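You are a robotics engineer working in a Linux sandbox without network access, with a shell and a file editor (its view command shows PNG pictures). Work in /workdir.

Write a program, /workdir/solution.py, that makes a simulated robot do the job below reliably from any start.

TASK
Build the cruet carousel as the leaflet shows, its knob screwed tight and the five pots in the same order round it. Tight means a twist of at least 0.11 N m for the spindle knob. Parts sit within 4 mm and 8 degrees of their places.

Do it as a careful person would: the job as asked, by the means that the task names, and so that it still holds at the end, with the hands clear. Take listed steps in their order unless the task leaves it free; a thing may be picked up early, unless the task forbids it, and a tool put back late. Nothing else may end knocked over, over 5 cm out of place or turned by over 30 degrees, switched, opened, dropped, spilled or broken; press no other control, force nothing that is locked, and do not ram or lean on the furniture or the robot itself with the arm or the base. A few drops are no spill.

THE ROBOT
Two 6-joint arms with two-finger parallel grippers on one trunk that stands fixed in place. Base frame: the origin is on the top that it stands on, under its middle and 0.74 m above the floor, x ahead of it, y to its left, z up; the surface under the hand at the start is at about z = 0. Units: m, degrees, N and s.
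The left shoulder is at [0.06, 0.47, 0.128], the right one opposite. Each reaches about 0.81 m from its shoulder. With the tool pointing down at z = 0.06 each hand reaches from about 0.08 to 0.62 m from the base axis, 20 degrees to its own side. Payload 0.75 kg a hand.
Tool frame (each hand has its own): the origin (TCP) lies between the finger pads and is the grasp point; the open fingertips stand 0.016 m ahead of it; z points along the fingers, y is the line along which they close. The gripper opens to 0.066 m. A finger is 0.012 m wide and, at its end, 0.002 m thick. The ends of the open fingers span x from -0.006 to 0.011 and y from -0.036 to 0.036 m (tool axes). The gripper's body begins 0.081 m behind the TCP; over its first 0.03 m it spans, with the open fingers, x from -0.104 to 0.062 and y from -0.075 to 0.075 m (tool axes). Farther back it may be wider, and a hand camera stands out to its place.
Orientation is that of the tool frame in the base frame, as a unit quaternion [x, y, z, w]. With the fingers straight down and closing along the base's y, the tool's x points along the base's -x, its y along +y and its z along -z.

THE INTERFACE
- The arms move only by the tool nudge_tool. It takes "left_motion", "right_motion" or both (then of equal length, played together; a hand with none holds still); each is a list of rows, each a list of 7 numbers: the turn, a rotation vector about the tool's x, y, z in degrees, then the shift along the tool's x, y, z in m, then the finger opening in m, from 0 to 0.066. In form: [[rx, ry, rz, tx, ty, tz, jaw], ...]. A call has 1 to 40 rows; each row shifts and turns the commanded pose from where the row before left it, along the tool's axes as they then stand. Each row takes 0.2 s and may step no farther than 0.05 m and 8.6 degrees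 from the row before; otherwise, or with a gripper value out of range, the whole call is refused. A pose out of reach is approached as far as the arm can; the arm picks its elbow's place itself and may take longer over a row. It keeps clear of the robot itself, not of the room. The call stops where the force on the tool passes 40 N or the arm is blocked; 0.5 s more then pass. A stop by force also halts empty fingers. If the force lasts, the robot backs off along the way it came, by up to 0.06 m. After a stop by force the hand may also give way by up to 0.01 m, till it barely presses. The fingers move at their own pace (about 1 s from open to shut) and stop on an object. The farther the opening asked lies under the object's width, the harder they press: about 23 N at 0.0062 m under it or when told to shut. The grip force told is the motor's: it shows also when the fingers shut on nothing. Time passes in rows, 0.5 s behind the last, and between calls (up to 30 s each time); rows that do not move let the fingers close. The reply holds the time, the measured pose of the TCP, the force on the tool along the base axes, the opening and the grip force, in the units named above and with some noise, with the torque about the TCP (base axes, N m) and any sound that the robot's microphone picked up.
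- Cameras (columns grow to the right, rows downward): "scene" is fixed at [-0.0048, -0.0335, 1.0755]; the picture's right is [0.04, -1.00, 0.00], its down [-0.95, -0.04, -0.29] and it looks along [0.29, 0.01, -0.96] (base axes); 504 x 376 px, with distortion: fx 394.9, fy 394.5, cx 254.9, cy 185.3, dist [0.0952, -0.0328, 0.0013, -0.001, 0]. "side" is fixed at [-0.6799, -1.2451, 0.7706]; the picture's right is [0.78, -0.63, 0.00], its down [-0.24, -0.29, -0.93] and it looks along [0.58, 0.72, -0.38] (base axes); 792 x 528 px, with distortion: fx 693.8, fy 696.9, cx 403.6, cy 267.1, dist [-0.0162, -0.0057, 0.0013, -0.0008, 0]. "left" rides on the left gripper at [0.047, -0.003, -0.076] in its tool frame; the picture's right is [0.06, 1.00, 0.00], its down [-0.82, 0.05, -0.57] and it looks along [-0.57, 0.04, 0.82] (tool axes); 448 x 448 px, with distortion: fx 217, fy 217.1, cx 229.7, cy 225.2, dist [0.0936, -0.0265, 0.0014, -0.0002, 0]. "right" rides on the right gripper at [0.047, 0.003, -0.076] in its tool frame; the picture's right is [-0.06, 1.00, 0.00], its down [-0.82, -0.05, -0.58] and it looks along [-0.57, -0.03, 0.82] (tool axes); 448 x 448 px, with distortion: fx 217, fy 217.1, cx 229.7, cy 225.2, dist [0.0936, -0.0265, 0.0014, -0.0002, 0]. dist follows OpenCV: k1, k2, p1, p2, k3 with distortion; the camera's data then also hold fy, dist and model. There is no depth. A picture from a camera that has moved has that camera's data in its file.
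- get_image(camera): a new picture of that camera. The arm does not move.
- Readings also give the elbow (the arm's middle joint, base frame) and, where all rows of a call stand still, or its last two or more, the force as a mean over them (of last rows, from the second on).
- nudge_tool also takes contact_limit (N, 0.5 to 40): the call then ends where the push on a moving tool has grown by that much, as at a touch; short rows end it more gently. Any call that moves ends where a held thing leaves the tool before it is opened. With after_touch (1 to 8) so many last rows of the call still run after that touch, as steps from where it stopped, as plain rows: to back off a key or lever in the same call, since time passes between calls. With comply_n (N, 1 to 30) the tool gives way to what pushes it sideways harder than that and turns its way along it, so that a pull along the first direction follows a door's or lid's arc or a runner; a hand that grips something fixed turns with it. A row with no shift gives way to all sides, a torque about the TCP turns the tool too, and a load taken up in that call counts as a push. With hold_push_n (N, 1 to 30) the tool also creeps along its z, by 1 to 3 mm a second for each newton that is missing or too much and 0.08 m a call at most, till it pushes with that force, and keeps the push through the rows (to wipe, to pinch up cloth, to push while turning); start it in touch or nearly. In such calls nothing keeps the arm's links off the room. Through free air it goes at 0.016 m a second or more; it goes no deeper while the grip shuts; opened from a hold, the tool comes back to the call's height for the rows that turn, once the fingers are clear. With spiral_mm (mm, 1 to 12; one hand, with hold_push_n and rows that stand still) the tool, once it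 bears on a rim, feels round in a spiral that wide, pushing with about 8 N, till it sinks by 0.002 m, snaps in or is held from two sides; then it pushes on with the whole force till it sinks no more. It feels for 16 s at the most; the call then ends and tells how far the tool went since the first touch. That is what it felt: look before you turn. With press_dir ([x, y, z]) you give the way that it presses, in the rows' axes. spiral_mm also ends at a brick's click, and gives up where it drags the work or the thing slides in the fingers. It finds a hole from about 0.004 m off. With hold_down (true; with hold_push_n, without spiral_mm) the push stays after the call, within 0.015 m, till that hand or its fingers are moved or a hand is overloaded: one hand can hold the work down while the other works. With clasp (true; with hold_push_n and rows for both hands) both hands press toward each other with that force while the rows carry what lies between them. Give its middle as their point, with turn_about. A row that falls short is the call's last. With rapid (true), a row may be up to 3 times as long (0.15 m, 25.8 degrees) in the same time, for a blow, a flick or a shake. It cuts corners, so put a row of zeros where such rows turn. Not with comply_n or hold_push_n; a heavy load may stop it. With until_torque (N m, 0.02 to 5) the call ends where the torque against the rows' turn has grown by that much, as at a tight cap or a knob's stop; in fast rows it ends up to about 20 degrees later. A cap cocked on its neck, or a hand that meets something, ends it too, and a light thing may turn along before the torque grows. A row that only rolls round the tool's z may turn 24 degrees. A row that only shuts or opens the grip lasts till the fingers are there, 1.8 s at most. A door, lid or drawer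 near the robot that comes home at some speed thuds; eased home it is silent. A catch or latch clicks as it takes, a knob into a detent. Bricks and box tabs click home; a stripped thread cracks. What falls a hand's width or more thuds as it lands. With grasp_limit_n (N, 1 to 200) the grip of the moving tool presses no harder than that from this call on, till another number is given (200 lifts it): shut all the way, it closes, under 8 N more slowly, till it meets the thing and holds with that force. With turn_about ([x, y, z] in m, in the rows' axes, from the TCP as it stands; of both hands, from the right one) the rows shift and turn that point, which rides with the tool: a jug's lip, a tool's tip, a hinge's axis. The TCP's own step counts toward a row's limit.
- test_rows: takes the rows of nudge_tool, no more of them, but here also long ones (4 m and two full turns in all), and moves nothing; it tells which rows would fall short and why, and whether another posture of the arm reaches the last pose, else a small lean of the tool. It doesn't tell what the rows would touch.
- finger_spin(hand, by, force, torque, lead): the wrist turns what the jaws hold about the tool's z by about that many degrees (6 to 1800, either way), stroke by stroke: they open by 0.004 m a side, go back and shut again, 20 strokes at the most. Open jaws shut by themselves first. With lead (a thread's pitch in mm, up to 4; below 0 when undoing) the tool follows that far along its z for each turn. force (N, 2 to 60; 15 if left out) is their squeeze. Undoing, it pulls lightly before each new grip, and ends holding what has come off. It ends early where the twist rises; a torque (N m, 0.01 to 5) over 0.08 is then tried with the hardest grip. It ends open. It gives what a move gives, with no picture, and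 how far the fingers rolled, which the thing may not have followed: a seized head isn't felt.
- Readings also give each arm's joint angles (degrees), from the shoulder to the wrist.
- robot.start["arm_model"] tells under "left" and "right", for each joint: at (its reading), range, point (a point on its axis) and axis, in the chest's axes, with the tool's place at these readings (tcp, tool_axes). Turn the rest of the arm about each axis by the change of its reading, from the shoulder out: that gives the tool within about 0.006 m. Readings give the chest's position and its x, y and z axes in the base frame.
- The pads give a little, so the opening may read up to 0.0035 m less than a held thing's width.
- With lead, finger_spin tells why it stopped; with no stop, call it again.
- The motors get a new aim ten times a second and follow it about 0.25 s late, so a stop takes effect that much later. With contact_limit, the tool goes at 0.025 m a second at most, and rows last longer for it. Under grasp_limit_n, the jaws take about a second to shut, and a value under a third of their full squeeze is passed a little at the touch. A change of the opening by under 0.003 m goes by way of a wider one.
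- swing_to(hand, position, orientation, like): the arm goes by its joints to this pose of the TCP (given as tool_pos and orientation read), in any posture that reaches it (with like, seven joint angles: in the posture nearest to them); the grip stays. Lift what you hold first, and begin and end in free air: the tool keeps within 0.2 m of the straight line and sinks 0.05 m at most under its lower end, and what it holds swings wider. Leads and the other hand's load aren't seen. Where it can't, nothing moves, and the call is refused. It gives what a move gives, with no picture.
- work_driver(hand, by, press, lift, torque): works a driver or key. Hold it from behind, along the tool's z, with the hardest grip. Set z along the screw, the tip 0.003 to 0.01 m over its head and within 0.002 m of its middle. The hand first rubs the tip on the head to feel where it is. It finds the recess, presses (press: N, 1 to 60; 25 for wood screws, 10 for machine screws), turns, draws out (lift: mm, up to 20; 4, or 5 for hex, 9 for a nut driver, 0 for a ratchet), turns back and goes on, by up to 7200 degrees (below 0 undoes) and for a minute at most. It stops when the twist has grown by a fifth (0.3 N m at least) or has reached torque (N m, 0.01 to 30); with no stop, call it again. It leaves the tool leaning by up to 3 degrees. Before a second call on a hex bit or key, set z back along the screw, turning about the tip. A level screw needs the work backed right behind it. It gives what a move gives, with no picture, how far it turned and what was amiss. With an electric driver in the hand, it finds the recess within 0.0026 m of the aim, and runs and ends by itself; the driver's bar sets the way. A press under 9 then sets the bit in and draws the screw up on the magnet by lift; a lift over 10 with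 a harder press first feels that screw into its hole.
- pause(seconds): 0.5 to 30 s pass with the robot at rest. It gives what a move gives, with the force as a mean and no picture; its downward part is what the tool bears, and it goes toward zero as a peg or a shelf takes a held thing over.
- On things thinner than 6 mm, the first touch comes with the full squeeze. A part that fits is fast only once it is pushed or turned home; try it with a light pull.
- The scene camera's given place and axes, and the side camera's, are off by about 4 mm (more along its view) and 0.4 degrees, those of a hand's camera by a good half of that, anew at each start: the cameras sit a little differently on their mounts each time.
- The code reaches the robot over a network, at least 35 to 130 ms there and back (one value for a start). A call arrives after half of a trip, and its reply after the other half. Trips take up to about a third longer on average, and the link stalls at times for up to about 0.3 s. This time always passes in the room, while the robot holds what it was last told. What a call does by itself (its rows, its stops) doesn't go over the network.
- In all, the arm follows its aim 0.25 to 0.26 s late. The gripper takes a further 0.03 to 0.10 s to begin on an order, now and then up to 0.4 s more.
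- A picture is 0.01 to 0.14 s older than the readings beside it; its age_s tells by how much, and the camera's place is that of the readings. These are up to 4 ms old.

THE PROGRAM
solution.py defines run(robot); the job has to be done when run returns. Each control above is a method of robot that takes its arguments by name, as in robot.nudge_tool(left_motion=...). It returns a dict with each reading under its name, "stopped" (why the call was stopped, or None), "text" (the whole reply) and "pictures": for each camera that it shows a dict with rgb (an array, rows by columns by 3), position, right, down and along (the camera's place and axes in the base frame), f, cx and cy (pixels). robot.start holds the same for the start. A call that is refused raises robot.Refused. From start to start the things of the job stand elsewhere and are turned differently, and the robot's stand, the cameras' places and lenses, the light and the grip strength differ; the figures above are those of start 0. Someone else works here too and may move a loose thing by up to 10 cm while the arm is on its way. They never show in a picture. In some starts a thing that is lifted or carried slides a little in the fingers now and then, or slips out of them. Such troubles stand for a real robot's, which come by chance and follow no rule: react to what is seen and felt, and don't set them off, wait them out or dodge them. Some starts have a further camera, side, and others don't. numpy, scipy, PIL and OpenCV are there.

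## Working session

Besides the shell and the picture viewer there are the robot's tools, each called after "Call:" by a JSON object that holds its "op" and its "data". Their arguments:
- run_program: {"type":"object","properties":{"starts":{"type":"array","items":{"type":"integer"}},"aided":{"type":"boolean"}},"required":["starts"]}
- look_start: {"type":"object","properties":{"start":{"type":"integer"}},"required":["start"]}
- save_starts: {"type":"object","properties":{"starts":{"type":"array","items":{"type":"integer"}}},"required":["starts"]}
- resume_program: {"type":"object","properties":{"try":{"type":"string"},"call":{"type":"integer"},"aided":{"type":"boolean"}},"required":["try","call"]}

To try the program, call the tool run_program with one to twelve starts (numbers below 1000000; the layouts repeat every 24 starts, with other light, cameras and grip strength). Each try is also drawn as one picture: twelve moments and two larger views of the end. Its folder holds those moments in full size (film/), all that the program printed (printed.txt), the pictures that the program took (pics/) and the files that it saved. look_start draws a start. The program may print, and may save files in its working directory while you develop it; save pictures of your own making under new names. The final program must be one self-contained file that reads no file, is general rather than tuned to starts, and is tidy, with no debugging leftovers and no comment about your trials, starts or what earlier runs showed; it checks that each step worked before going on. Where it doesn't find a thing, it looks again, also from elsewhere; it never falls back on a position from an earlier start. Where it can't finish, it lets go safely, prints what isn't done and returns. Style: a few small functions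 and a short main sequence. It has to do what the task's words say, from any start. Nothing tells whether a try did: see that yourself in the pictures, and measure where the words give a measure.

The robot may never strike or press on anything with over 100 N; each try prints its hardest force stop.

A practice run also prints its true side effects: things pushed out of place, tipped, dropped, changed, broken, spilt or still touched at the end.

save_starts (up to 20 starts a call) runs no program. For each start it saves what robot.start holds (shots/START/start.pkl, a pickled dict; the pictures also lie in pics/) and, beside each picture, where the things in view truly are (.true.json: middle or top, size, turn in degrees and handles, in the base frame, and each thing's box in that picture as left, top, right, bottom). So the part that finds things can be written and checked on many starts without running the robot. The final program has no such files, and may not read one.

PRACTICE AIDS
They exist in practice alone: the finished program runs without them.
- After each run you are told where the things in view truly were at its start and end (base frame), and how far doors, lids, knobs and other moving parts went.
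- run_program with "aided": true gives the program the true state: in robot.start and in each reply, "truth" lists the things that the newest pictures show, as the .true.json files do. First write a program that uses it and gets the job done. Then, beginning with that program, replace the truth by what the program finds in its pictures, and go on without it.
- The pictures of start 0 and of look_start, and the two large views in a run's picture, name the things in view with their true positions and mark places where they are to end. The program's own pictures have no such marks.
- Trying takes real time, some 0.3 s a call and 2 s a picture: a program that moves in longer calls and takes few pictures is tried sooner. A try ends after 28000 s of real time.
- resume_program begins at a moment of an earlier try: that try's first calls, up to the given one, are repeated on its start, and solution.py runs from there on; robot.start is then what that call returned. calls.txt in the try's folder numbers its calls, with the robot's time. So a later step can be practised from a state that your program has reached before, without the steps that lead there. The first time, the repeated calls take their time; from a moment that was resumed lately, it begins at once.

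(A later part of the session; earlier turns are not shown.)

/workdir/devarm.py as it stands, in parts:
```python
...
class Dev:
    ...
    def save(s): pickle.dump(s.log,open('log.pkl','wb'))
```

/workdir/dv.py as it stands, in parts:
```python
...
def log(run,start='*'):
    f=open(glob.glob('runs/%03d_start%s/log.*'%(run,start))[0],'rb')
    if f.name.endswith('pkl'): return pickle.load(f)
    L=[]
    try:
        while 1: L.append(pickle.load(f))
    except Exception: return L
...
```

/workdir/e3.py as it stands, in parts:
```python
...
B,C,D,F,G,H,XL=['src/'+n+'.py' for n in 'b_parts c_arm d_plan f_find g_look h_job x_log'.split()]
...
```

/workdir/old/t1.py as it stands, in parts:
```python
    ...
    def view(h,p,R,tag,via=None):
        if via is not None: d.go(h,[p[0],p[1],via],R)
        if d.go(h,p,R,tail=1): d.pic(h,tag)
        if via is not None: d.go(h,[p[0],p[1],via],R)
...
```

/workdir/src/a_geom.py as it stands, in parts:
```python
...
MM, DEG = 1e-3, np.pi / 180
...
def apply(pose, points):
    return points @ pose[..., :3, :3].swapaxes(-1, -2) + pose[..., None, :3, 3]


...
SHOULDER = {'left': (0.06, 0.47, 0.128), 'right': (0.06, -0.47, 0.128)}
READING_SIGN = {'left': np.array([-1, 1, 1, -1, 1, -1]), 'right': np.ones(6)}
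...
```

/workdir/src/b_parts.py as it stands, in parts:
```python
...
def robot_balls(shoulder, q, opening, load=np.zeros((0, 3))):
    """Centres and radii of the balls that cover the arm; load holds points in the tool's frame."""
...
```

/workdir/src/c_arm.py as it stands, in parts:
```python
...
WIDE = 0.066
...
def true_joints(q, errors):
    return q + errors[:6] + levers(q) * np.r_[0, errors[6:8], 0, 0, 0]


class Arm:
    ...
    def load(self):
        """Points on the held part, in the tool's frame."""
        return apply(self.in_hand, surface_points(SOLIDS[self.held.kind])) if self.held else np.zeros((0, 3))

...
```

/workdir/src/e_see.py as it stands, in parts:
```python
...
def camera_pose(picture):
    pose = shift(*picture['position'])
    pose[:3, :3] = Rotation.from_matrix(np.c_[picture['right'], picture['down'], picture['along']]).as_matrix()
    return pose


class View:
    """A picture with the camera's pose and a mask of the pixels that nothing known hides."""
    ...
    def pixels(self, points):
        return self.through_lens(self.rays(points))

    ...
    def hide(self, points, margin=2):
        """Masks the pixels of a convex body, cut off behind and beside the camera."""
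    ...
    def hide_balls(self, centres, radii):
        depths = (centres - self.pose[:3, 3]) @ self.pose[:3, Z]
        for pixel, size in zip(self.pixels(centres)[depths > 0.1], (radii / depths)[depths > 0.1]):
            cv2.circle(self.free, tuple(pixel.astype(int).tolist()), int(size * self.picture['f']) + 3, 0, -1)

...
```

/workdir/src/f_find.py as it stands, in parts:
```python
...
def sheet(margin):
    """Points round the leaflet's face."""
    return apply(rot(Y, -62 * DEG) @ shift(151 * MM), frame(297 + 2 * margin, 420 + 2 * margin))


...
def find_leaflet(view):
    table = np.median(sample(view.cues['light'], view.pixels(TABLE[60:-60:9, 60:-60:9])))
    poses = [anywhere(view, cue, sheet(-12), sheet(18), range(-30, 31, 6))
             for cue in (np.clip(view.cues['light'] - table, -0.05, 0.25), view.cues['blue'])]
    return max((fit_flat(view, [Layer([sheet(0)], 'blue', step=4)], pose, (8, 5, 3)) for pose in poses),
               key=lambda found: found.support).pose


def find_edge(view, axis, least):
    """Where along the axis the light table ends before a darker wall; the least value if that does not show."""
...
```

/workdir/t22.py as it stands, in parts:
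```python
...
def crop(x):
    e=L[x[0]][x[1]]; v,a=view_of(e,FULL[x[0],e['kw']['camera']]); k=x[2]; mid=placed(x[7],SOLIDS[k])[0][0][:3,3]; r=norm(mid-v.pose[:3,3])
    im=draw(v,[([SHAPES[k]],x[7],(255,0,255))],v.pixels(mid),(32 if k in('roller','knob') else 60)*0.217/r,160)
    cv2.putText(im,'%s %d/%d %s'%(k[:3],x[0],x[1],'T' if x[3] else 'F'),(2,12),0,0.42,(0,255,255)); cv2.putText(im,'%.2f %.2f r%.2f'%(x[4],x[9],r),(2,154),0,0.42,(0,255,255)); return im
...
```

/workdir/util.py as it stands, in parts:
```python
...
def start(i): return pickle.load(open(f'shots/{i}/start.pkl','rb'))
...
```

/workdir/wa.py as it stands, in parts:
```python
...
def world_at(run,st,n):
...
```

View /workdir/v/c.png

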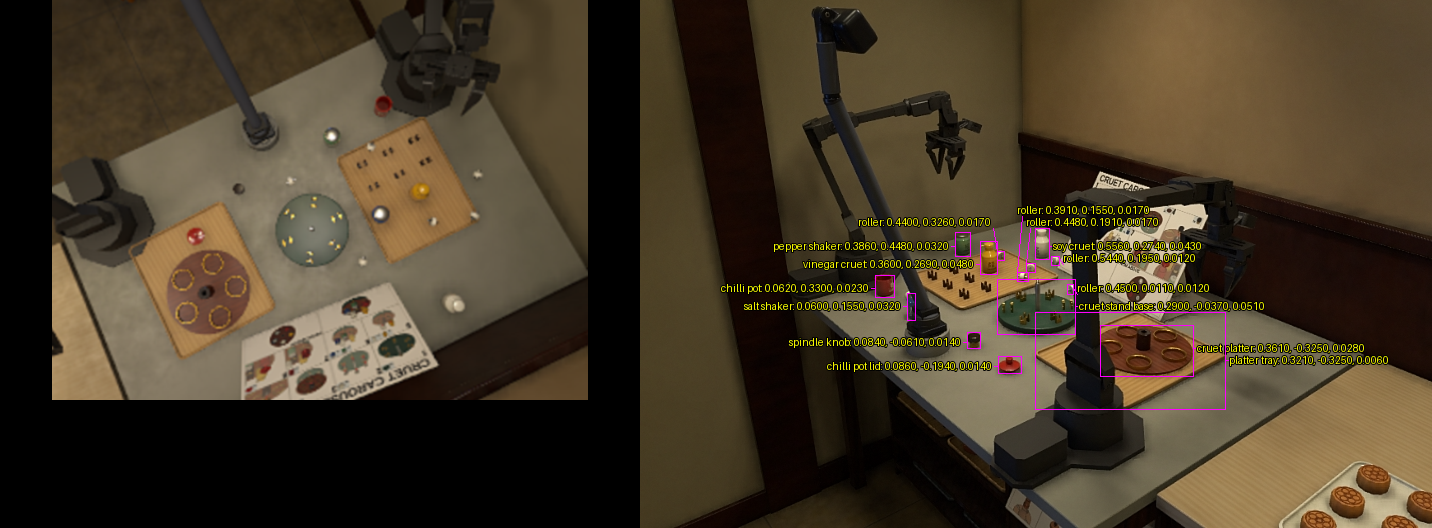

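```bash
cd /workdir && grep "arm was blocked" runs/019_start24/notes.txt runs/027_start89/notes.txt; grep survey runs/032_start173/notes.txt runs/033_start178/notes.txt runs/031_start145/notes.txt | cut -c1-80; grep -h survey runs/03[123]*/notes.txt | cut -c1-26 | tr '\n' ' '; python - <<'E'
from wa import *
import json
from PIL import Image
b=Image.open('start0/pics/000_side.png').crop((0,128,400,528)).resize((1000,1000),Image.LANCZOS)
a=np.array(b).astype(float); a=(255*(a/255)**0.5).astype(np.uint8); Image.fromarray(a).save('v/c.png')
for run,st,n in((32,'173',93),(33,'178',53),(33,'178',51),(33,'178',55),(31,'145',61)):
    L=log(run,st); e=[e for e in L if e['n']==n+1][0]; s=e['arms']['left']
    w=world_at(run,st,n+1); a=w.arms[0]
    c,r=robot_balls(a.shoulder,a.q,WIDE)
    print(run,st,n,w.corner/MM,a.q/DEG,(c[3:6]/MM).round().tolist(),r[3:6])
E
```

```text
runs/019_start24/notes.txt:#27 STOPPED nudge_tool stopped in row 11 (left hand): the arm was blocked (upper arm on something outside); the commanded pose is now the measured one
runs/027_start89/notes.txt:#816 STOPPED nudge_tool stopped in row 19 (left hand): the arm was blocked (upper arm on something outside); the commanded pose is now the measured one
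runs/032_start173/notes.txt:#9 survey [0.73 0.62] [('leaflet', array([504.61, -2
runs/033_start178/notes.txt:#9 survey [0.74 0.63] [('leaflet', array([511.33, -6
runs/031_start145/notes.txt:#8 survey [0.74 0.56] [('leaflet', array([541.06, -5
#8 survey [0.74 0.56] [('l #8 survey [0.77 0.66] [('l #9 survey [0.74 0.61] [('l #7 survey [0.74 0.62] [('l #8 survey [0.74 0.56] [('l #9 survey [0.74 0.62] [('l #8 survey [0.79 0.67] [('l #7 survey [0.74 0.6 ] [('l #8 survey [0.74 0.62] [('l #7 survey [0.74 0.67] [('l #9 survey [0.74 0.57] [('l #9 survey [0.78 0.61] [('l #8 survey [0.73 0.58] [('l #7 survey [0.74 0.57] [('l #8 survey [0.74 0.57] [('l #8 survey [0.79 0.68] [('l #8 survey [0.75 0.68] [('l #9 survey [0.73 0.62] [('l #8 survey [0.74 0.58] [('l #8 survey [0.78 0.66] [('l #9 survey [0.73 0.56] [('l #9 survey [0.78 0.62] [('l #9 survey [0.73 0.65] [('l #8 survey [0.74 0.61] [('l #9 survey [0.74 0.63] [('l #7 survey [0.73 0.62] [('l #8 survey [0.79 0.68] [('l #8 survey [0.73 0.62] [('l #8 survey [0.73 0.62] [('l #7 survey [0.73 0.61] [('l #8 survey [0.75 0.62] [('l #9 survey [0.79 0.62] [('l #8 survey [0.75 0.62] [('l #9 survey [0.74 0.57] [('l 32 173 93 [734. 621.] [-15.32 -65.59 131.52 -30.36 112.85 110.93] [[-198.0, 543.0, 250.0], [-179.0, 538.0, 307.0], [-135.0, 526.0, 327.0]] [0.04 0.04 0.04]
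33 178 53 [743. 630.] [-20.8  -63.31 131.74 -13.59  98.37 -12.83] [[-187.0, 567.0, 260.0], [-166.0, 559.0, 316.0], [-122.0, 543.0, 335.0]] [0.04 0.04 0.04]
33 178 51 [743. 630.] [-16.43 -71.54 135.16 -17.31 105.02  -7.53] [[-209.0, 553.0, 221.0], [-195.0, 549.0, 280.0], [-152.0, 536.0, 302.0]] [0.04 0.04 0.04]
33 178 55 [743. 630.] [-21.39 -62.57 130.57  -5.68  71.26  23.37] [[-184.0, 569.0, 264.0], [-163.0, 561.0, 319.0], [-119.0, 544.0, 338.0]] [0.04 0.04 0.04]
31 145 61 [737. 555.] [ -3.77 -67.67 125.33 -22.05 117.32  71.39] [[-200.0, 482.0, 240.0], [-182.0, 480.0, 298.0], [-140.0, 478.0, 324.0]] [0.04 0.04 0.04]
```

View /workdir/v/c.png

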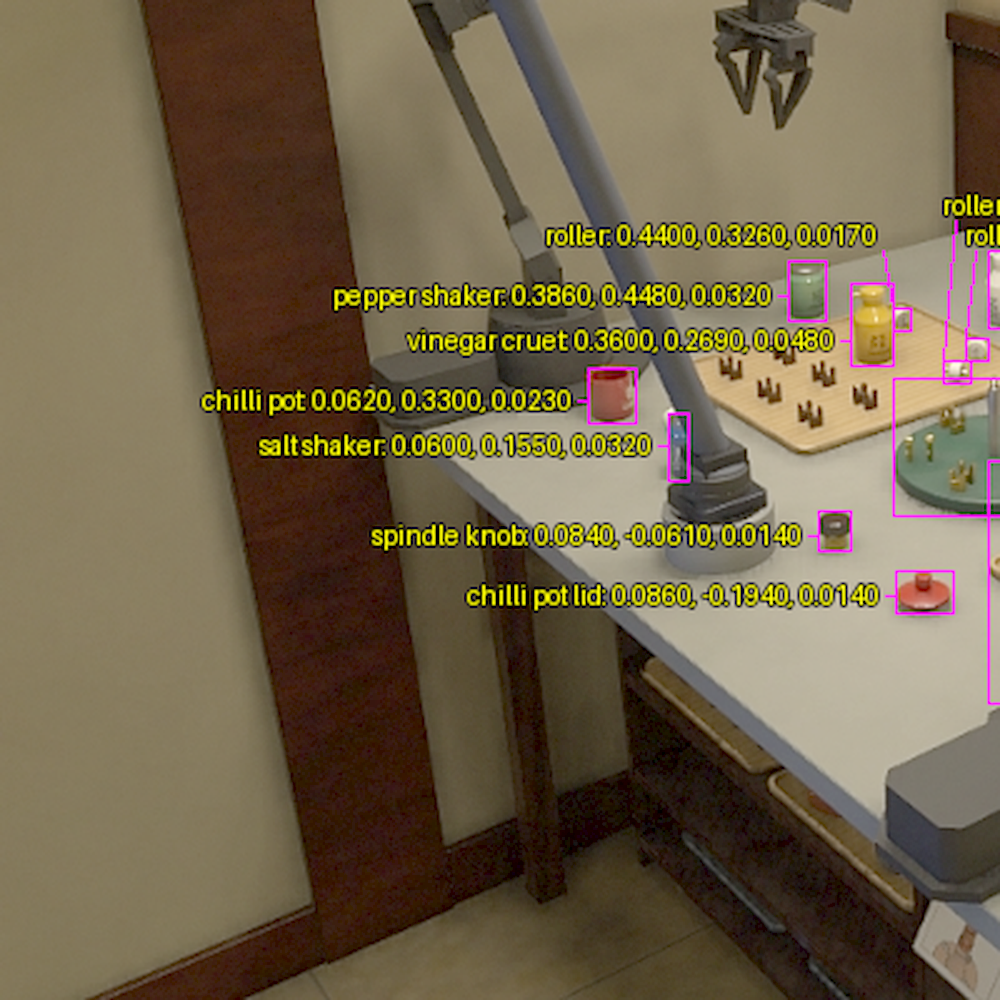

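```bash
cd /workdir && ls shots | wc -l; ls shots/*/pics/*side.png | wc -l; python - <<'E'
from wa import *
from PIL import Image, ImageDraw
fs=sorted(glob.glob('shots/*/start.pkl'),key=lambda f:int(f.split('/')[1]))
tiles=[]
seen=set()
for f in fs:
    s=pickle.load(open(f,'rb')); n=int(f.split('/')[1])
    if 'side' not in s['pictures'] or n%24 in seen: continue
    seen.add(n%24)
    p=s['pictures']['side']; a=p['rgb'].astype(float); a=(255*(a/255)**0.6).astype(np.uint8)
    im=Image.fromarray(a).resize((396,264)); ImageDraw.Draw(im).text((4,4),str(n),fill='yellow'); tiles.append(im)
print(len(tiles))
W=Image.new('RGB',(396*4,264*((len(tiles)+3)//4)))
for i,t in enumerate(tiles): W.paste(t,(396*(i%4),264*(i//4)))
W.save('v/c.png')
for run,st,n in((19,'24',27),(27,'89',816)):
  try:
    L=log(run,st); e=[e for e in L if e['n']==n][0]
    print(e['r']['left_elbow'],e['r']['left_joint angles'])
  except Exception as ex: print(ex)
E
grep survey runs/019_start24/notes.txt runs/027_start89/notes.txt | cut -c1-80
```

```text
44
44
24
[-0.0324, 0.5265, 0.4139] [31.8, -32.0, 0.0, 149.1, 10.9, 49.8, 36.3]
list index out of range
runs/019_start24/notes.txt:#8 survey [('leaflet', array([516.24, -45.  ]), -4), 
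runs/027_start89/notes.txt:#8 survey [0.78 0.61] [('leaflet', array([563.2 , -17
```

View /workdir/v/c.png

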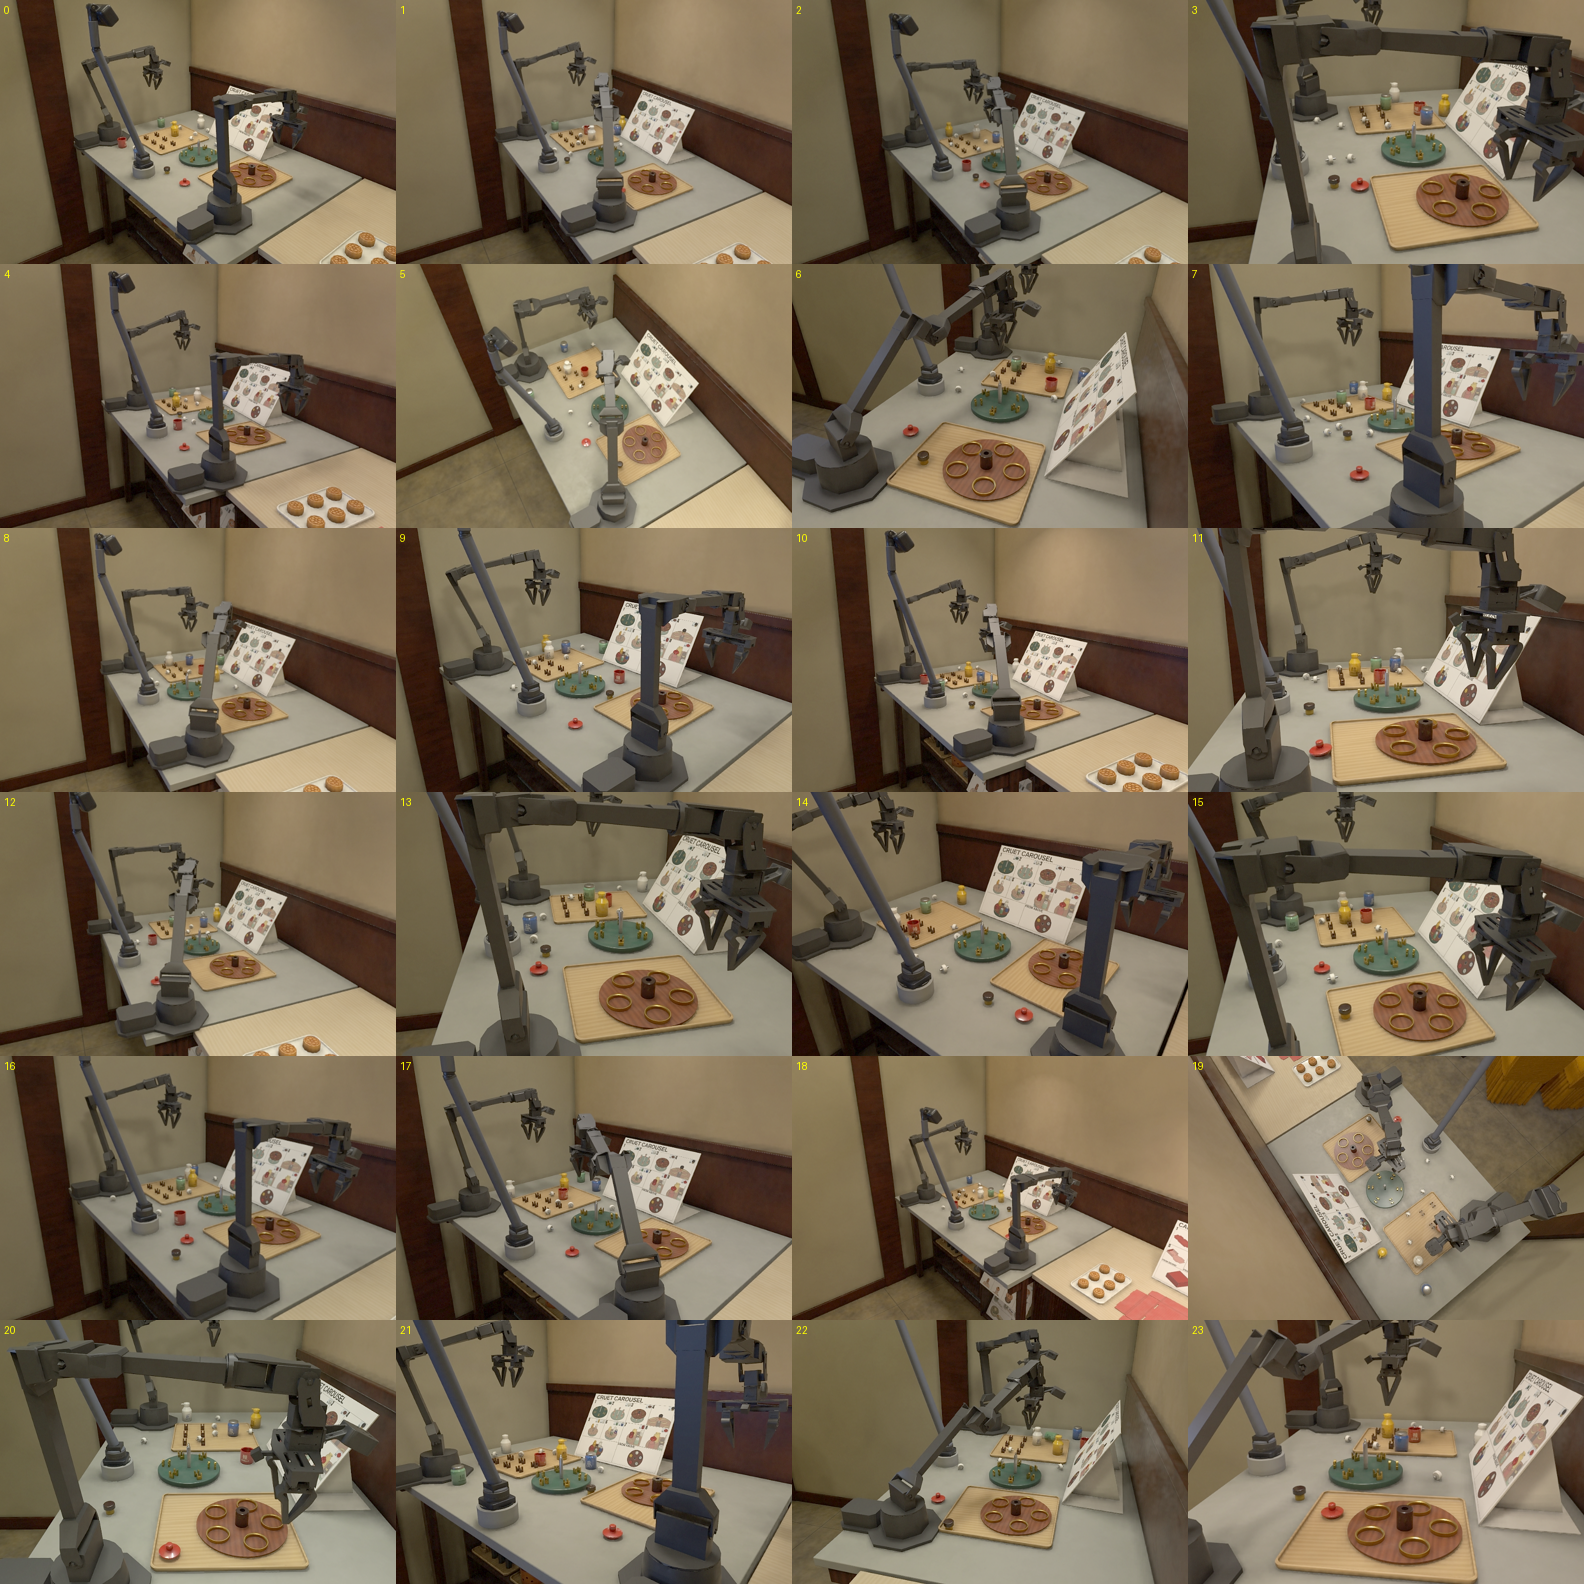

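```bash
cd /workdir && grep -n "def find_edge" -A22 src/f_find.py; cat > t76.py <<'E'
from wa import *
from PIL import Image, ImageDraw
import sys
x0,x1,d=map(float,sys.argv[1:4])
tiles=[]
for n in (0,1,2,4,5,8,12,18,6,11,19,23):
    s=pickle.load(open('shots/%d/start.pkl'%n,'rb'))
    p=s['pictures']['scene']; view=View(p,camera_pose(p))
    for side in SHOULDER:
        q=np.array(s[side+'_joint angles'])[[0,1,3,4,5,6]]*READING_SIGN[side]*DEG
        c,r=robot_balls(SHOULDER[side],q,WIDE); view.hide_balls(c,r+0.012)
    view.hide(apply(find_leaflet(view),sheet(3)))
    c=np.array([find_edge(view,ax,[0.71,0.555][ax]) for ax in (X,Y)])
    p=s['pictures']['side']; v=View(p,camera_pose(p))
    a=p['rgb'].astype(float); a=(255*(a/255)**0.5).astype(np.uint8)
    im=Image.fromarray(a); D=ImageDraw.Draw(im); D.text((4,4),'%d %s'%(n,c.round(3)),fill='yellow')
    def line(a,b,col):
        pts=v.pixels(np.linspace(a,b,30)); D.line([tuple(q) for q in pts],fill=col)
    for x,y,col in((x0,-d,'red'),(x1,-d,'cyan'),(x1,0.01,'lime')):
        line((c[0]-x,c[1]+y,-0.74),(c[0]-x,c[1]+y,0.6),col)
    line((c[0],c[1],0),(c[0]-0.85,c[1],0),'yellow');line((c[0]-1.2,c[1]+0.01,-.74),(c[0]-0.7,c[1]+0.01,-.74),'yellow')
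    tiles.append(im.crop((0,0,480,528)) if n!=19 else im.crop((312,0,792,528)))
W=Image.new('RGB',(480*4,528*((len(tiles)+3)//4)))
for i,t in enumerate(tiles): W.paste(t,(480*(i%4),528*(i//4)))
W.save('v/c.png')
E
python t76.py 1.015 0.855 0.02
```

```text
52:def find_edge(view, axis, least):
53-    """Where along the axis the light table ends before a darker wall; the least value if that does not show."""
54-    line = np.linspace((0, -0.45, 0), (0, 0.55, 0), 80) if axis == X else np.linspace((0.15, 0, 0), (0.7, 0, 0), 80)
55-    outward = np.eye(3)[axis]
56-    poses = shift(*np.outer(outward, least + np.arange(-0.03, 0.15, CELL)))
57-    pose, score = best_of(view, poses, view.cues['light'], line - 5 * MM * outward, line + 5 * MM * outward)
58-    return pose[axis, 3] if score > 0.1 else least
59-
60-
61-def find_trays(view):
62-    """The poses of the tray with the cradles and of the other one."""
63-    poses = []
64-    for _ in TRAYS:
65-        pose = anywhere(view, view.cues['brass'], frame(300, 250, 5), frame(360, 310), range(-90, 90, 9), poses)
66-        poses.append(fit_flat(view, [TRAY_RIM], pose, (10, 6, 3)).pose)
67-    ways = np.array([pose @ rot(Z, turn) for pose in poses for turn in around(2)])
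68-    dark = -cv2.erode(view.cues['light'], np.ones((5, 5)))
69-    pose, _ = best_of(view, ways, dark, CRADLE_TOPS, np.vstack([CRADLE_TOPS + (side, 0, 0) for side in (-0.03, 0.03)]))
70-    return pose, max(poses, key=lambda other: apart(other, pose))
71-
72-
73-def find_disc(view, kind, height):
74-    """The pose of the base or the platter, anywhere at that height; None if it does not show."""
```

View /workdir/v/c.png

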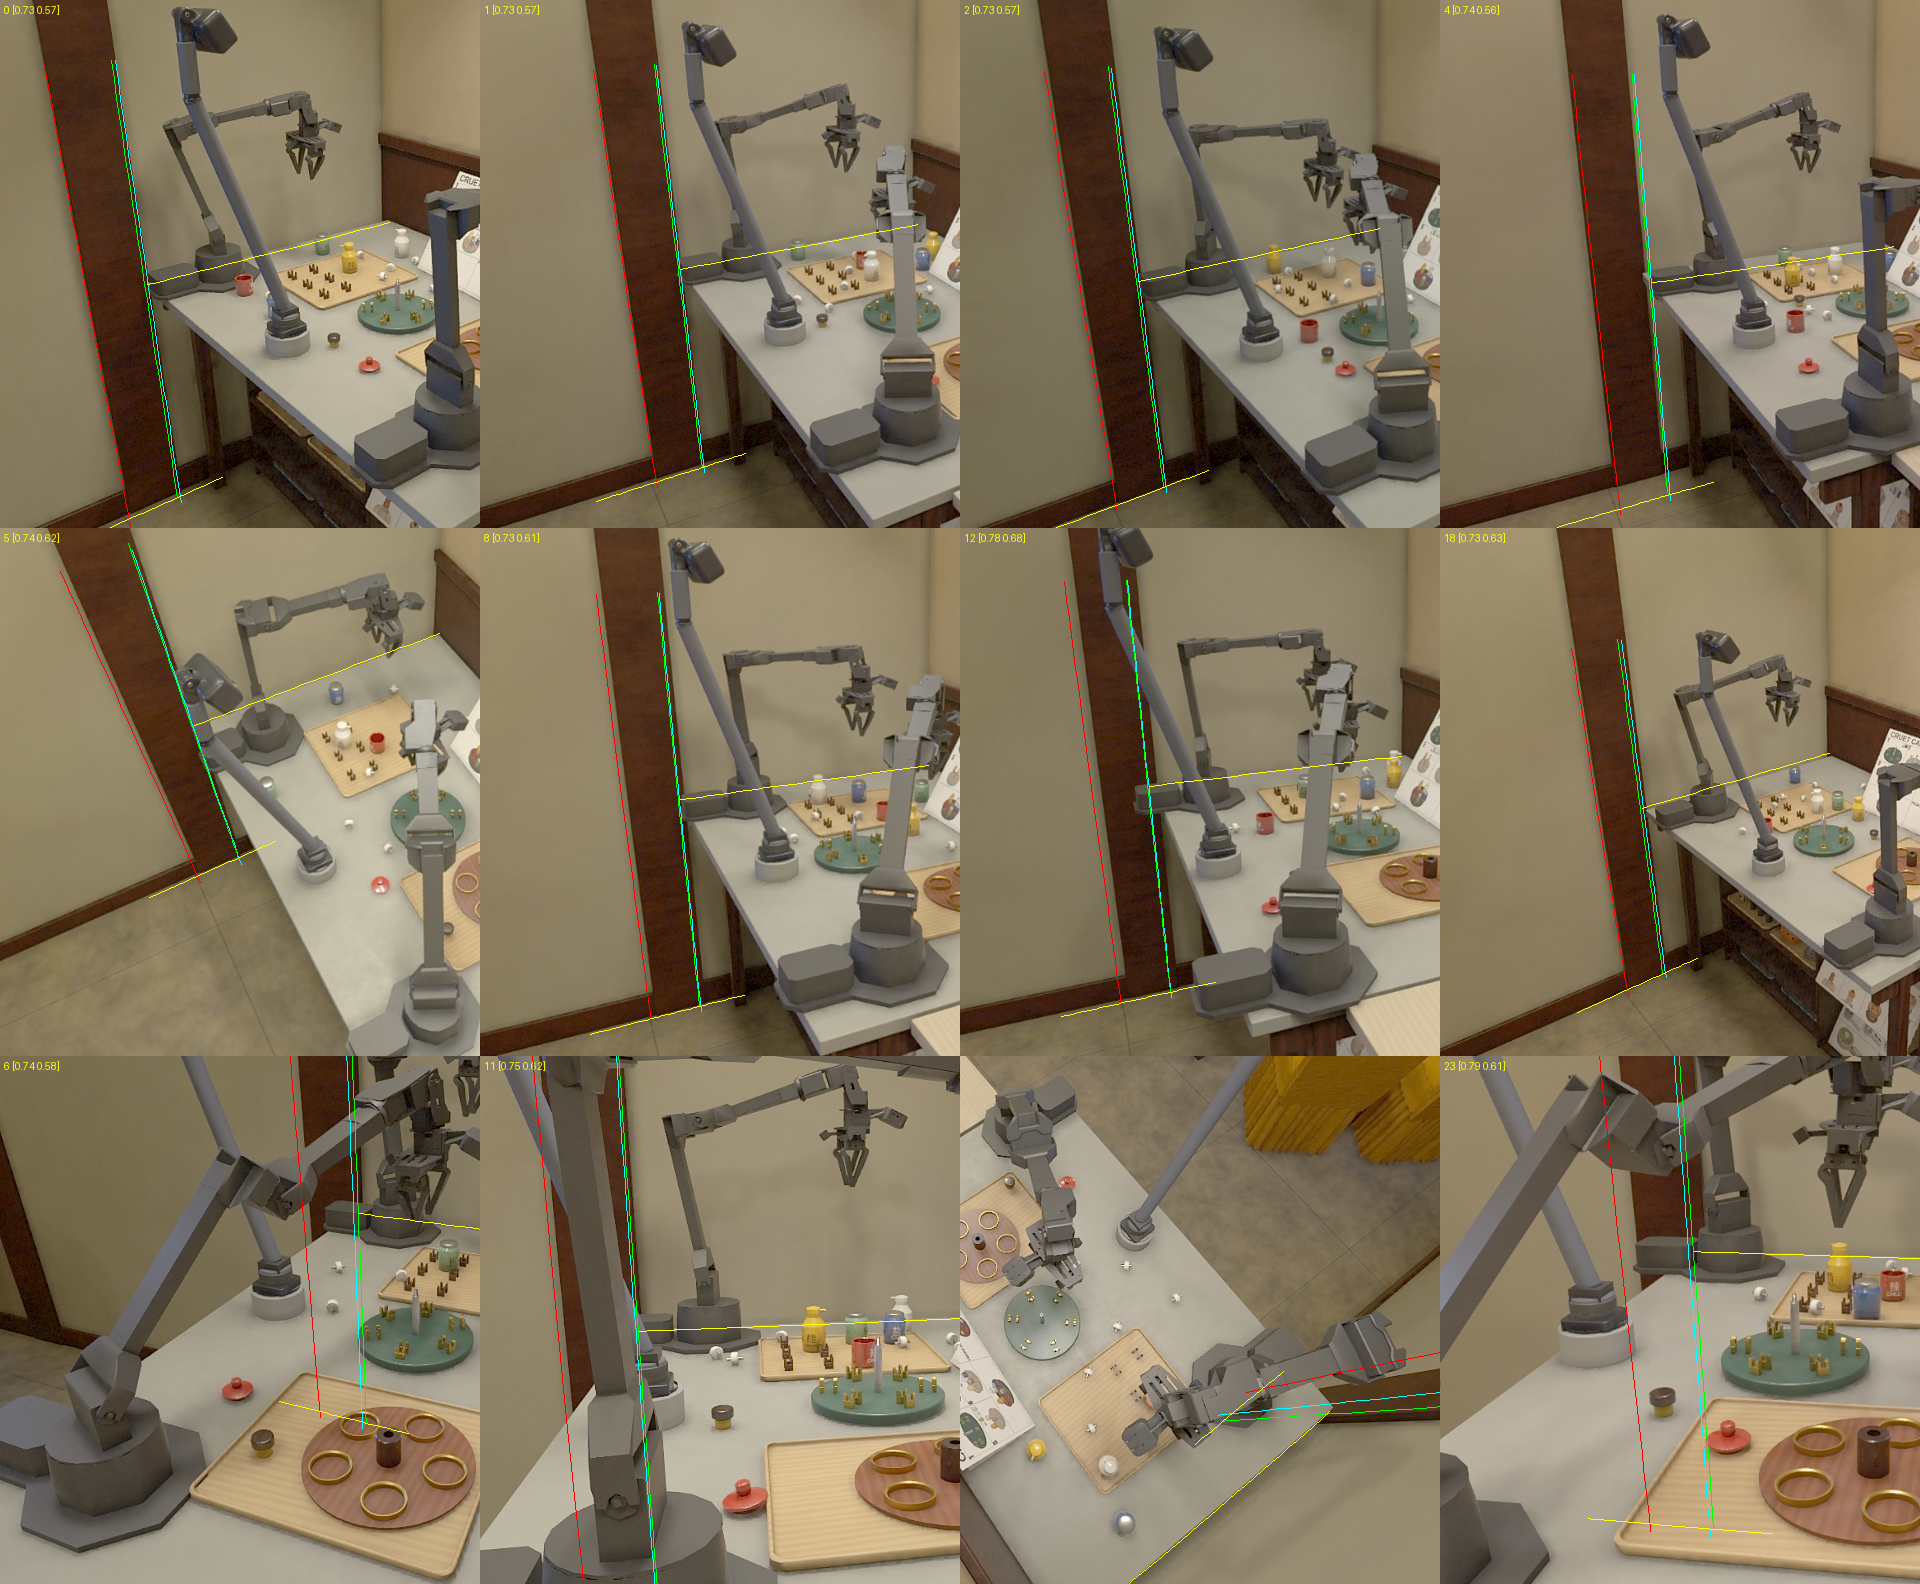

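```bash
cd /workdir && cat > t77.py <<'E'
from wa import *
import os
from PIL import Image, ImageDraw
im=Image.new('RGB',(1000,700),'white'); D=ImageDraw.Draw(im)
f=lambda x,y:((x+1.1)*2000,(0.05-y)*2000)
for x in np.arange(-1.1,-0.6,0.05): D.line([f(x,0.05),f(x,-0.3)],fill='lightgray'); D.text(f(x,0.05),'%.2f'%x,fill='black')
for y in np.arange(-0.3,0.05,0.02): D.line([f(-1.1,y),f(-0.6,y)],fill='lightgray'); D.text(f(-1.1,y),'%.2f'%y,fill='black')
red=[]
for d in sorted(glob.glob('runs/0[23]*_start*')):
    run,st=int(d[5:8]),d.split('start')[1]
    if run<25 or not os.path.exists(d+'/log.seq'): continue
    ck=glob.glob(d+'/ckpt_*.pkl')
    if not ck: continue
    c=pickle.load(open(ck[0],'rb')); err=c['arms'][0]['errors']; cor=c['corner']
    if abs(cor[1]-0.555)<1e-6: continue
    for e in log(run,st):
        if 'left_joint angles' not in e['r']: continue
        q=true_joints(np.array(e['r']['left_joint angles'])[[0,1,3,4,5,6]]*READING_SIGN['left']*DEG,err)
        cs,r=robot_balls(SHOULDER['left']+err[14:],q,WIDE)
        p=cs[3,:2]-cor; u,v=f(*p)
        if 'leant' in e['r']['text']: red.append((u,v)); print(d,e['n'],p/MM)
        D.ellipse([u-1,v-1,u+1,v+1],fill='blue')
for u,v in red: D.ellipse([u-4,v-4,u+4,v+4],outline='red')
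im.save('v/c.png')
E
python t77.py
```

```text
runs/032_start173 93 [-932.37  -77.85]
runs/032_start173 94 [-932.25  -77.4 ]
runs/032_start173 95 [-755.54  -55.45]
runs/033_start178 53 [-929.83  -62.57]
runs/033_start178 54 [-931.02  -65.07]
runs/033_start178 55 [-927.08  -60.68]
runs/033_start178 57 [-932.98 -178.  ]
```

View /workdir/v/c.png

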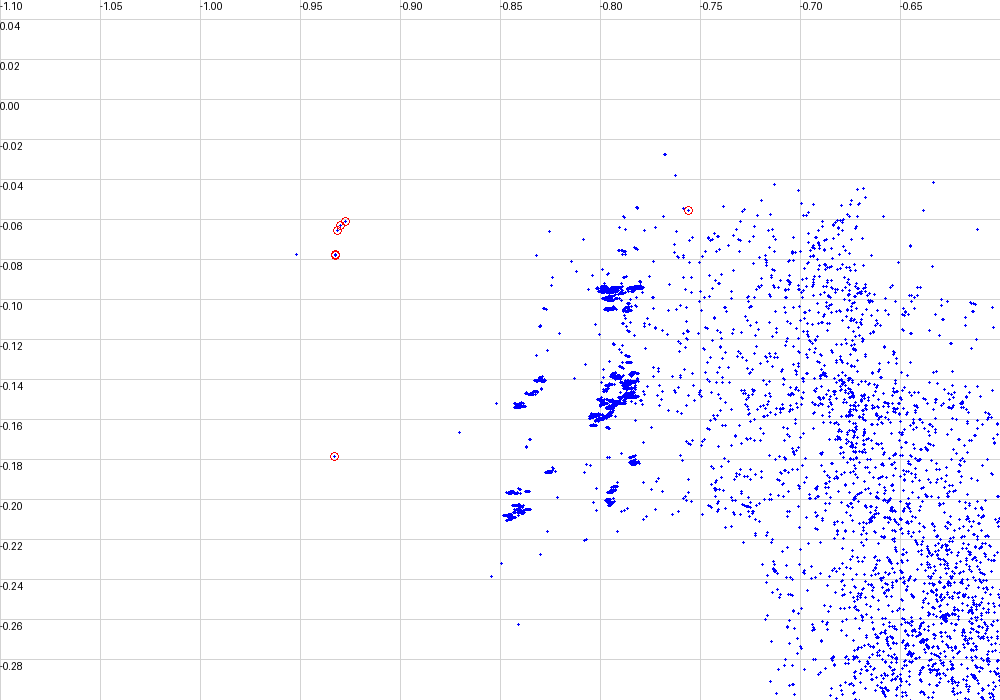

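```bash
cd /workdir && sed -n 84,317p src/f_find.py
```

```text
# ---------------------------------------------------------------- finding the small parts with a hand's camera

@dataclass
class Paint:
    """How a part stands out: by a sum of log red, green and blue beyond a least value, on a band round its axis (mm)."""
    weights: tuple
    least: float
    contrast: float
    radius: float
    height: float
    sure: float = 0.5               # the score from which its outline is believed
    blue: tuple = (-0.35, 0.4)      # the range of its log blue over green
    tries: int = 2                  # how many spots in a picture are tested for it


PAINTS = {
    'vinegar': Paint((0, 1, -1), 0.65, 0.1, 18, 58, blue=(-9, -0.35)),
    'soy': Paint((-0.3, 0, 1.3), -9, 0.22, 18, 58, sure=0.45),
    'salt': Paint((-1, 0, 1), 0.22, 0.06, 21.3, 52, blue=(0.18, 9)),
    'pepper': Paint((-0.7, 1, -0.3), 0.08, 0.012, 21.3, 52, blue=(-0.4, 0.18)),
    'chilli': Paint((1, -1.5, 0.5), 0.3, 0.1, 21, 45, sure=0.55),
    'lid': Paint((1, -1.5, 0.5), 0.3, 0.1, 17, 10, sure=0.55),
    'knob': Paint((-0.4, -0.6, 0), 0.1, 0.12, 14, 27, sure=0.62, tries=8),
    'roller': Paint((-0.3, 0, 1.3), -9, 0.16, 12, 0, sure=0.33, tries=6),
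}


def floor_at(world, points):
    """The height of whatever a loose part would rest on there."""
    height = np.zeros(points.shape[:-1])
    for thing in world.all(*TRAYS, 'base', 'platter'):
        pose, size = thing.solids[0]
        top = pose[Z, 3] + size[3] - (6 * MM if thing.kind == 'platter' else 0)
        inside = distance((pose, size), points * (1, 1, 0) + pose[Z, 3] * UP) < 0
        height = np.where(inside, np.maximum(height, top), height)
    return height


def on_table(world, points, margin):
    return np.all(np.abs(points[..., :2] - world.corner + TABLE_SIZE / 2) < TABLE_SIZE / 2 - margin, -1)


def tint(view, floor):
    """The picture's log colours less those of the bare table."""
    inner = np.s_[40:-50:5, 50:-50:5]
    bare = view.pixels(TABLE[inner][floor[inner] == 0])
    u, v = bare[view.shows(bare)].astype(int).T
    colours = view.cues['any']
    return colours - np.median(colours[v, u] if len(u) > 20 else colours[view.free > 0], 0)


def spots(world, view, paint, cue, floor):
    """The places on the table at which the cue stands out most as a spot of the paint's size."""
    lift = max(paint.height - 8, 16) * MM * UP
    points = TABLE + floor[..., None] * UP + lift
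    near = (np.abs(TABLE - view.pose[:3, 3]).max(-1) < 0.45) & on_table(world, TABLE, 0.01)
    rings = apply(world.one('platter').pose, np.vstack([lathe((26.5, 11), x=x, y=y) for x, y in RING_PLACES]))
    view = view.copy()
    view.hide_balls(rings, np.zeros(len(rings)))
    pixels = np.full(floor.shape + (2,), -1, np.float32)
    pixels[near] = view.pixels(points[near])
    shown = cv2.remap(view.free, pixels, None, cv2.INTER_NEAREST) & (norm(points - view.pose[:3, 3], axis=-1) < 0.45)
    cue = cv2.dilate(np.where(shown, cv2.remap(cue, pixels, None, cv2.INTER_LINEAR), -9), np.ones((3, 3))) * shown
    share, total = (cv2.GaussianBlur(np.float32(a), (0, 0), 0.5 * paint.radius * MM / CELL) for a in (shown, cue))
    mean = np.where(share > 0.4, total / np.maximum(share, 0.4), -9)
    i, j = np.nonzero(shown & (share > 0.6))
    steps = np.round(lathe((1.8 * paint.radius + 4, 0), count=8)[:, :2] / CELL).astype(int)
    ring = np.sort([mean[(i + di) % mean.shape[0], (j + dj) % mean.shape[1]] for di, dj in steps], 0)
    contrast = np.zeros_like(mean)
    contrast[i, j] = (mean[i, j] - ring[-2]) * (ring[-4] > -9)
    peaks = (contrast > paint.contrast) & (contrast == cv2.dilate(contrast, np.ones((11, 11))))
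    return list((points[peaks] - lift)[np.argsort(-contrast[peaks])[:paint.tries]])


def stands_out(view, paint, colours, cue, pose, by):
    """Whether the upper, near side of the part's band has the right hue and so much more of the cue than the floor round it."""
    toward = pose[:3, :3].T @ ((view.pose - pose)[:3, 3] + 0.3 * UP)
    side = pose @ rot(Z, np.arctan2(toward[Y], toward[X]) + np.linspace(-0.7, 0.7, 9))
    radius, height = (23, 30) if paint.height > 30 and pose[Z, Z] < 0.7 else (paint.radius, paint.height)     # a lying pot
    band = view.pixels(apply(side, np.array([[radius, 0, height]]) * MM)[:, 0])
    ring = view.pixels(apply(pose, height * MM * UP[None]) + lathe((1.8 * radius + 4, 0), count=20))
    ring = ring[view.shows(ring)]
    return (len(ring) > 3 and paint.blue[0] < np.median(sample(colours[..., 2] - colours[..., 1], band)) < paint.blue[1]
            and np.median(sample(cue, band)) - np.percentile(sample(cue, ring), 80) > by * paint.contrast)


def resting_poses(kind, fallen=False):
    """The ways in which a part rests over the origin, in groups, the usual one first."""
    if kind == 'roller':
        return [tilted(kind, 90, around(15) / 2), tilted(kind, 46, around(24))]
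    tilts = (90,) if kind in POTS else {'knob': (180, 82), 'lid': (129,)}[kind] if fallen else ()
    return [np.eye(4)[None]] + [tilted(kind, tilt, around(1 if tilt == 180 else 24)) for tilt in tilts]


def above_floor(view, shape, pose, floor):
    """The pose, brought up along the line of sight if the part would be sunk in the floor."""
    (r, z), sight = shape.profile.T, (view.pose - pose)[:3, 3]
    sunk = floor - pose[Z, 3] - np.min(z * pose[Z, Z] - r * norm(pose[:2, Z]))
    return shift(*sight * max(sunk - 1 * MM, 0) / sight[Z]) @ pose


def match(view, kind, place, reach, known, fallen):
    """The score and the pose of the part that best fits the picture near the place on the floor; a known pose is favoured."""
    shape, best, unlikely = SHAPES[kind], (-1, None), 0.12 if kind in RIGHTING_TILT else 0.04
    groups = [(-unlikely * (rank > 0), shift(*place) @ poses) for rank, poses in enumerate(resting_poses(kind, fallen))]
    if kind == 'roller' and known is not None:
        groups.insert(0, (0.03, shift(*place + 12 * MM * UP - known[:3, 3]) @ known[None]))
    elif known is not None and known[Z, Z] < 0.99:
        groups.insert(0, (0.03, known[None]))
    for bonus, poses in groups:
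        if best[0] < PAINTS[kind].sure + (0.3 if len(groups) > 2 or kind in RIGHTING_TILT else 0.05):
            _, pose = search(view, shape, poses, reach)
            lying = kind != 'roller' and abs(pose[Z, Z]) < 0.8
            tilt, height = (6 * DEG, 3 * MM) if lying else (0.3 * DEG, 1 * MM)
            pose = fit(view, [shape], pose, [tilt, tilt, 10 * DEG, 0.01, 0.01, height], (4, 2, 1.5)).pose
            score = agreement(view, shape, pose) + bonus
            if score > best[0]:
                best = score, above_floor(view, shape, pose, place[Z]) if lying else pose
    return best


def track_trays(world, view):
    for tray in world.all(*TRAYS):
        layers, pose = [TRAY_RIM], tray.pose
        if tray.kind == 'roller tray' and view.shows(view.pixels(apply(pose, CRADLE_TOPS))).sum() > 3:
            beside = np.vstack([CRADLE_TOPS + (side, 0, 0) for side in (-0.016, 0.016)])
            pose, _ = best_of(view, grid_about(pose, 0.015, 0.002), -view.cues['light'], CRADLE_TOPS, beside)
            layers.append(CRADLE_POSTS)
        if apart(pose, view.pose) < 0.3:
            found = fit(view, layers, tray.pose, [1e-4, 1e-4, 1 * DEG, 5 * MM, 5 * MM, 1e-4], (8 // len(layers), 3, 3), pose)
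            if found.count > 40 and found.support > 0.5:
                tray.pose = found.pose


def footing(world, thing):
    """The place under a known part: on the floor, or higher for one that was put on a fork, the stud or the pot."""
    height = floor_at(world, thing.middle)
    if thing.kind == 'roller' and min(apart(seat.pose, thing.pose) for seat in fork_seats(world.one('base'))) < 0.012:
        height = max(height, thing.middle[Z] - 12 * MM)
    elif thing.kind in ('knob', 'lid') and thing.pose[Z, 3] > 0.08:
        height = thing.pose[Z, 3]
    return np.r_[thing.middle[:2], height]


def overlap(a, b):
    radii = [SOLIDS[thing.kind][0][1][2] for thing in (a, b)]
    return norm((a.middle - b.middle)[:2]) < 0.7 * sum(radii)


def fixtures(world):
    """The solids, other than loose parts, that rise above the floors."""
    base, platter = world.one('base'), world.one('platter')
    solids = world.one('roller tray').solids[len(TRAY):] + platter.solids[platter.fitted:]
    if not platter.fitted:
        bare = [seat for seat in fork_seats(base) if all(apart(seat.pose, other.pose) > 0.025 for other in world.loose('roller'))]
        solids += base.solids[1:2] + [solid for seat in bare for solid in placed(seat.pose, FORK_POSTS)]
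    shown = [thing for thing in world.all(*PAINTS) if thing.fitted and not (thing.kind == 'roller' and platter.fitted)]
    return solids + [solid for thing in shown for solid in thing.solids]


def cleared(world, view):
    """A copy of the view with all masked that would be taken for a loose part."""
    view = view.copy()
    view.hide(apply(world.one('leaflet').pose, np.vstack([sheet(5), sheet(5) * (1.4, 1, 0)])))
    view.hide_solids(world.stand, 3)
    view.hide_solids(fixtures(world))
    return view


def sight_of(world, view, thing):
    """A copy of the view with only that masked which stands between the camera and the thing."""
    points = np.vstack([corners(solid) for solid in thing.solids])
    rays = np.linspace(points, view.pose[:3, 3], 40)[1:24]
    others = world.loose(*PAINTS.keys() - {thing.kind} | {'roller'})
    parts = [solid for other in others if not overlap(other, thing) for solid in other.solids]
    view = view.copy()
    view.hide_solids([solid for solid in world.stand + world.one('leaflet').solids + fixtures(world) + parts
                      if distance(solid, rays).min() < 0])
    return view


def candidates(world, whole, view, kind, colours, floor, trusted):
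    """Parts of that kind where some are known to lie or the colours suggest one: score, score needed, part, whether known."""
    paint, found, single = PAINTS[kind], [], kind != 'roller'
    cue, plain = np.maximum(colours @ np.float32(paint.weights), paint.least), (paint.sure + 0.1) * single

    def test(sight, place, reach, known=None):
        steady = sight is not view
        need = paint.sure - 0.1 * steady
        score, pose = match(sight, kind, place, reach, known and known.pose, kind in world.troubled)
        by = -2 if score > paint.sure + (0.05 if known else 0.25) else 0.4      # with a clear outline the hue will do
        if (score > need and one_sidedness(sight, SHAPES[kind], pose) < 0.62 * score
                and (steady and known is trusted or stands_out(sight, paint, colours, cue, pose, by))):
            found.append((score, need, Thing(kind, pose), steady))
            return score > plain
        return False

    for thing in world.loose(kind):
        if whole.share_of(thing) > 0.7:
            sight, place = sight_of(world, whole, thing), footing(world, thing)
            settled = test(sight, place, 0.014, thing) if sight.share_of(thing) > 0.7 else not single
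            if not settled and norm(place - view.pose[:3, 3]) < 0.25:
                test(view, place, 0.04, thing)
    for place in [] if single and any(entry[0] > plain for entry in found) else spots(world, view, paint, cue, floor):
        if all(entry[0] < plain or norm((place - entry[2].middle)[:2]) > 0.02 for entry in found):
            test(view, place, 0.03 if single else 0.012)
    return [entry for entry in found if not single or entry[0] > max(rival[0] for rival in found) - 0.2]


def scan(world, whole, trusted=None):
    """Brings the loose parts up to date from a hand's view, the big ones first. Gives those that it shows.

    The trusted part has just been made out, so its outline will do, whatever the hand's shadow does to its colour.
    """
    track_trays(world, whole)
    view, floor, seen, certain = cleared(world, whole), floor_at(world, TABLE), [], []
    colours = tint(view, floor)
    for group in (POTS + ('lid',), ('roller', 'knob')):
        kinds = [kind for kind in group if world.wanted(kind)]
        found = [entry for kind in kinds for entry in candidates(world, whole, view, kind, colours, floor, trusted)]
        for score, need, new, steady in sorted(found, key=lambda entry: entry[1] - entry[0]):
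            others = seen + [thing for thing in world.all(new.kind) if thing.fitted]
            if (not any(overlap(new, other) for other in others)
                    and agreement(sight_of(world, whole, new) if steady else view, SHAPES[new.kind], new.pose) > need):
                seen.append(world.record(new))
                view.hide_solids(new.solids)
                certain += [new.kind] * int(new.kind != 'roller' and score > PAINTS[new.kind].sure + 0.2)
        for thing in [thing for thing in world.loose(*kinds) if thing not in seen]:
            if thing.kind in certain or any(overlap(thing, other) for other in seen) or view.disproves(thing):
                world.things.remove(thing)
        view.hide_solids([solid for thing in world.loose(*kinds) for solid in thing.solids])
    return seen
```

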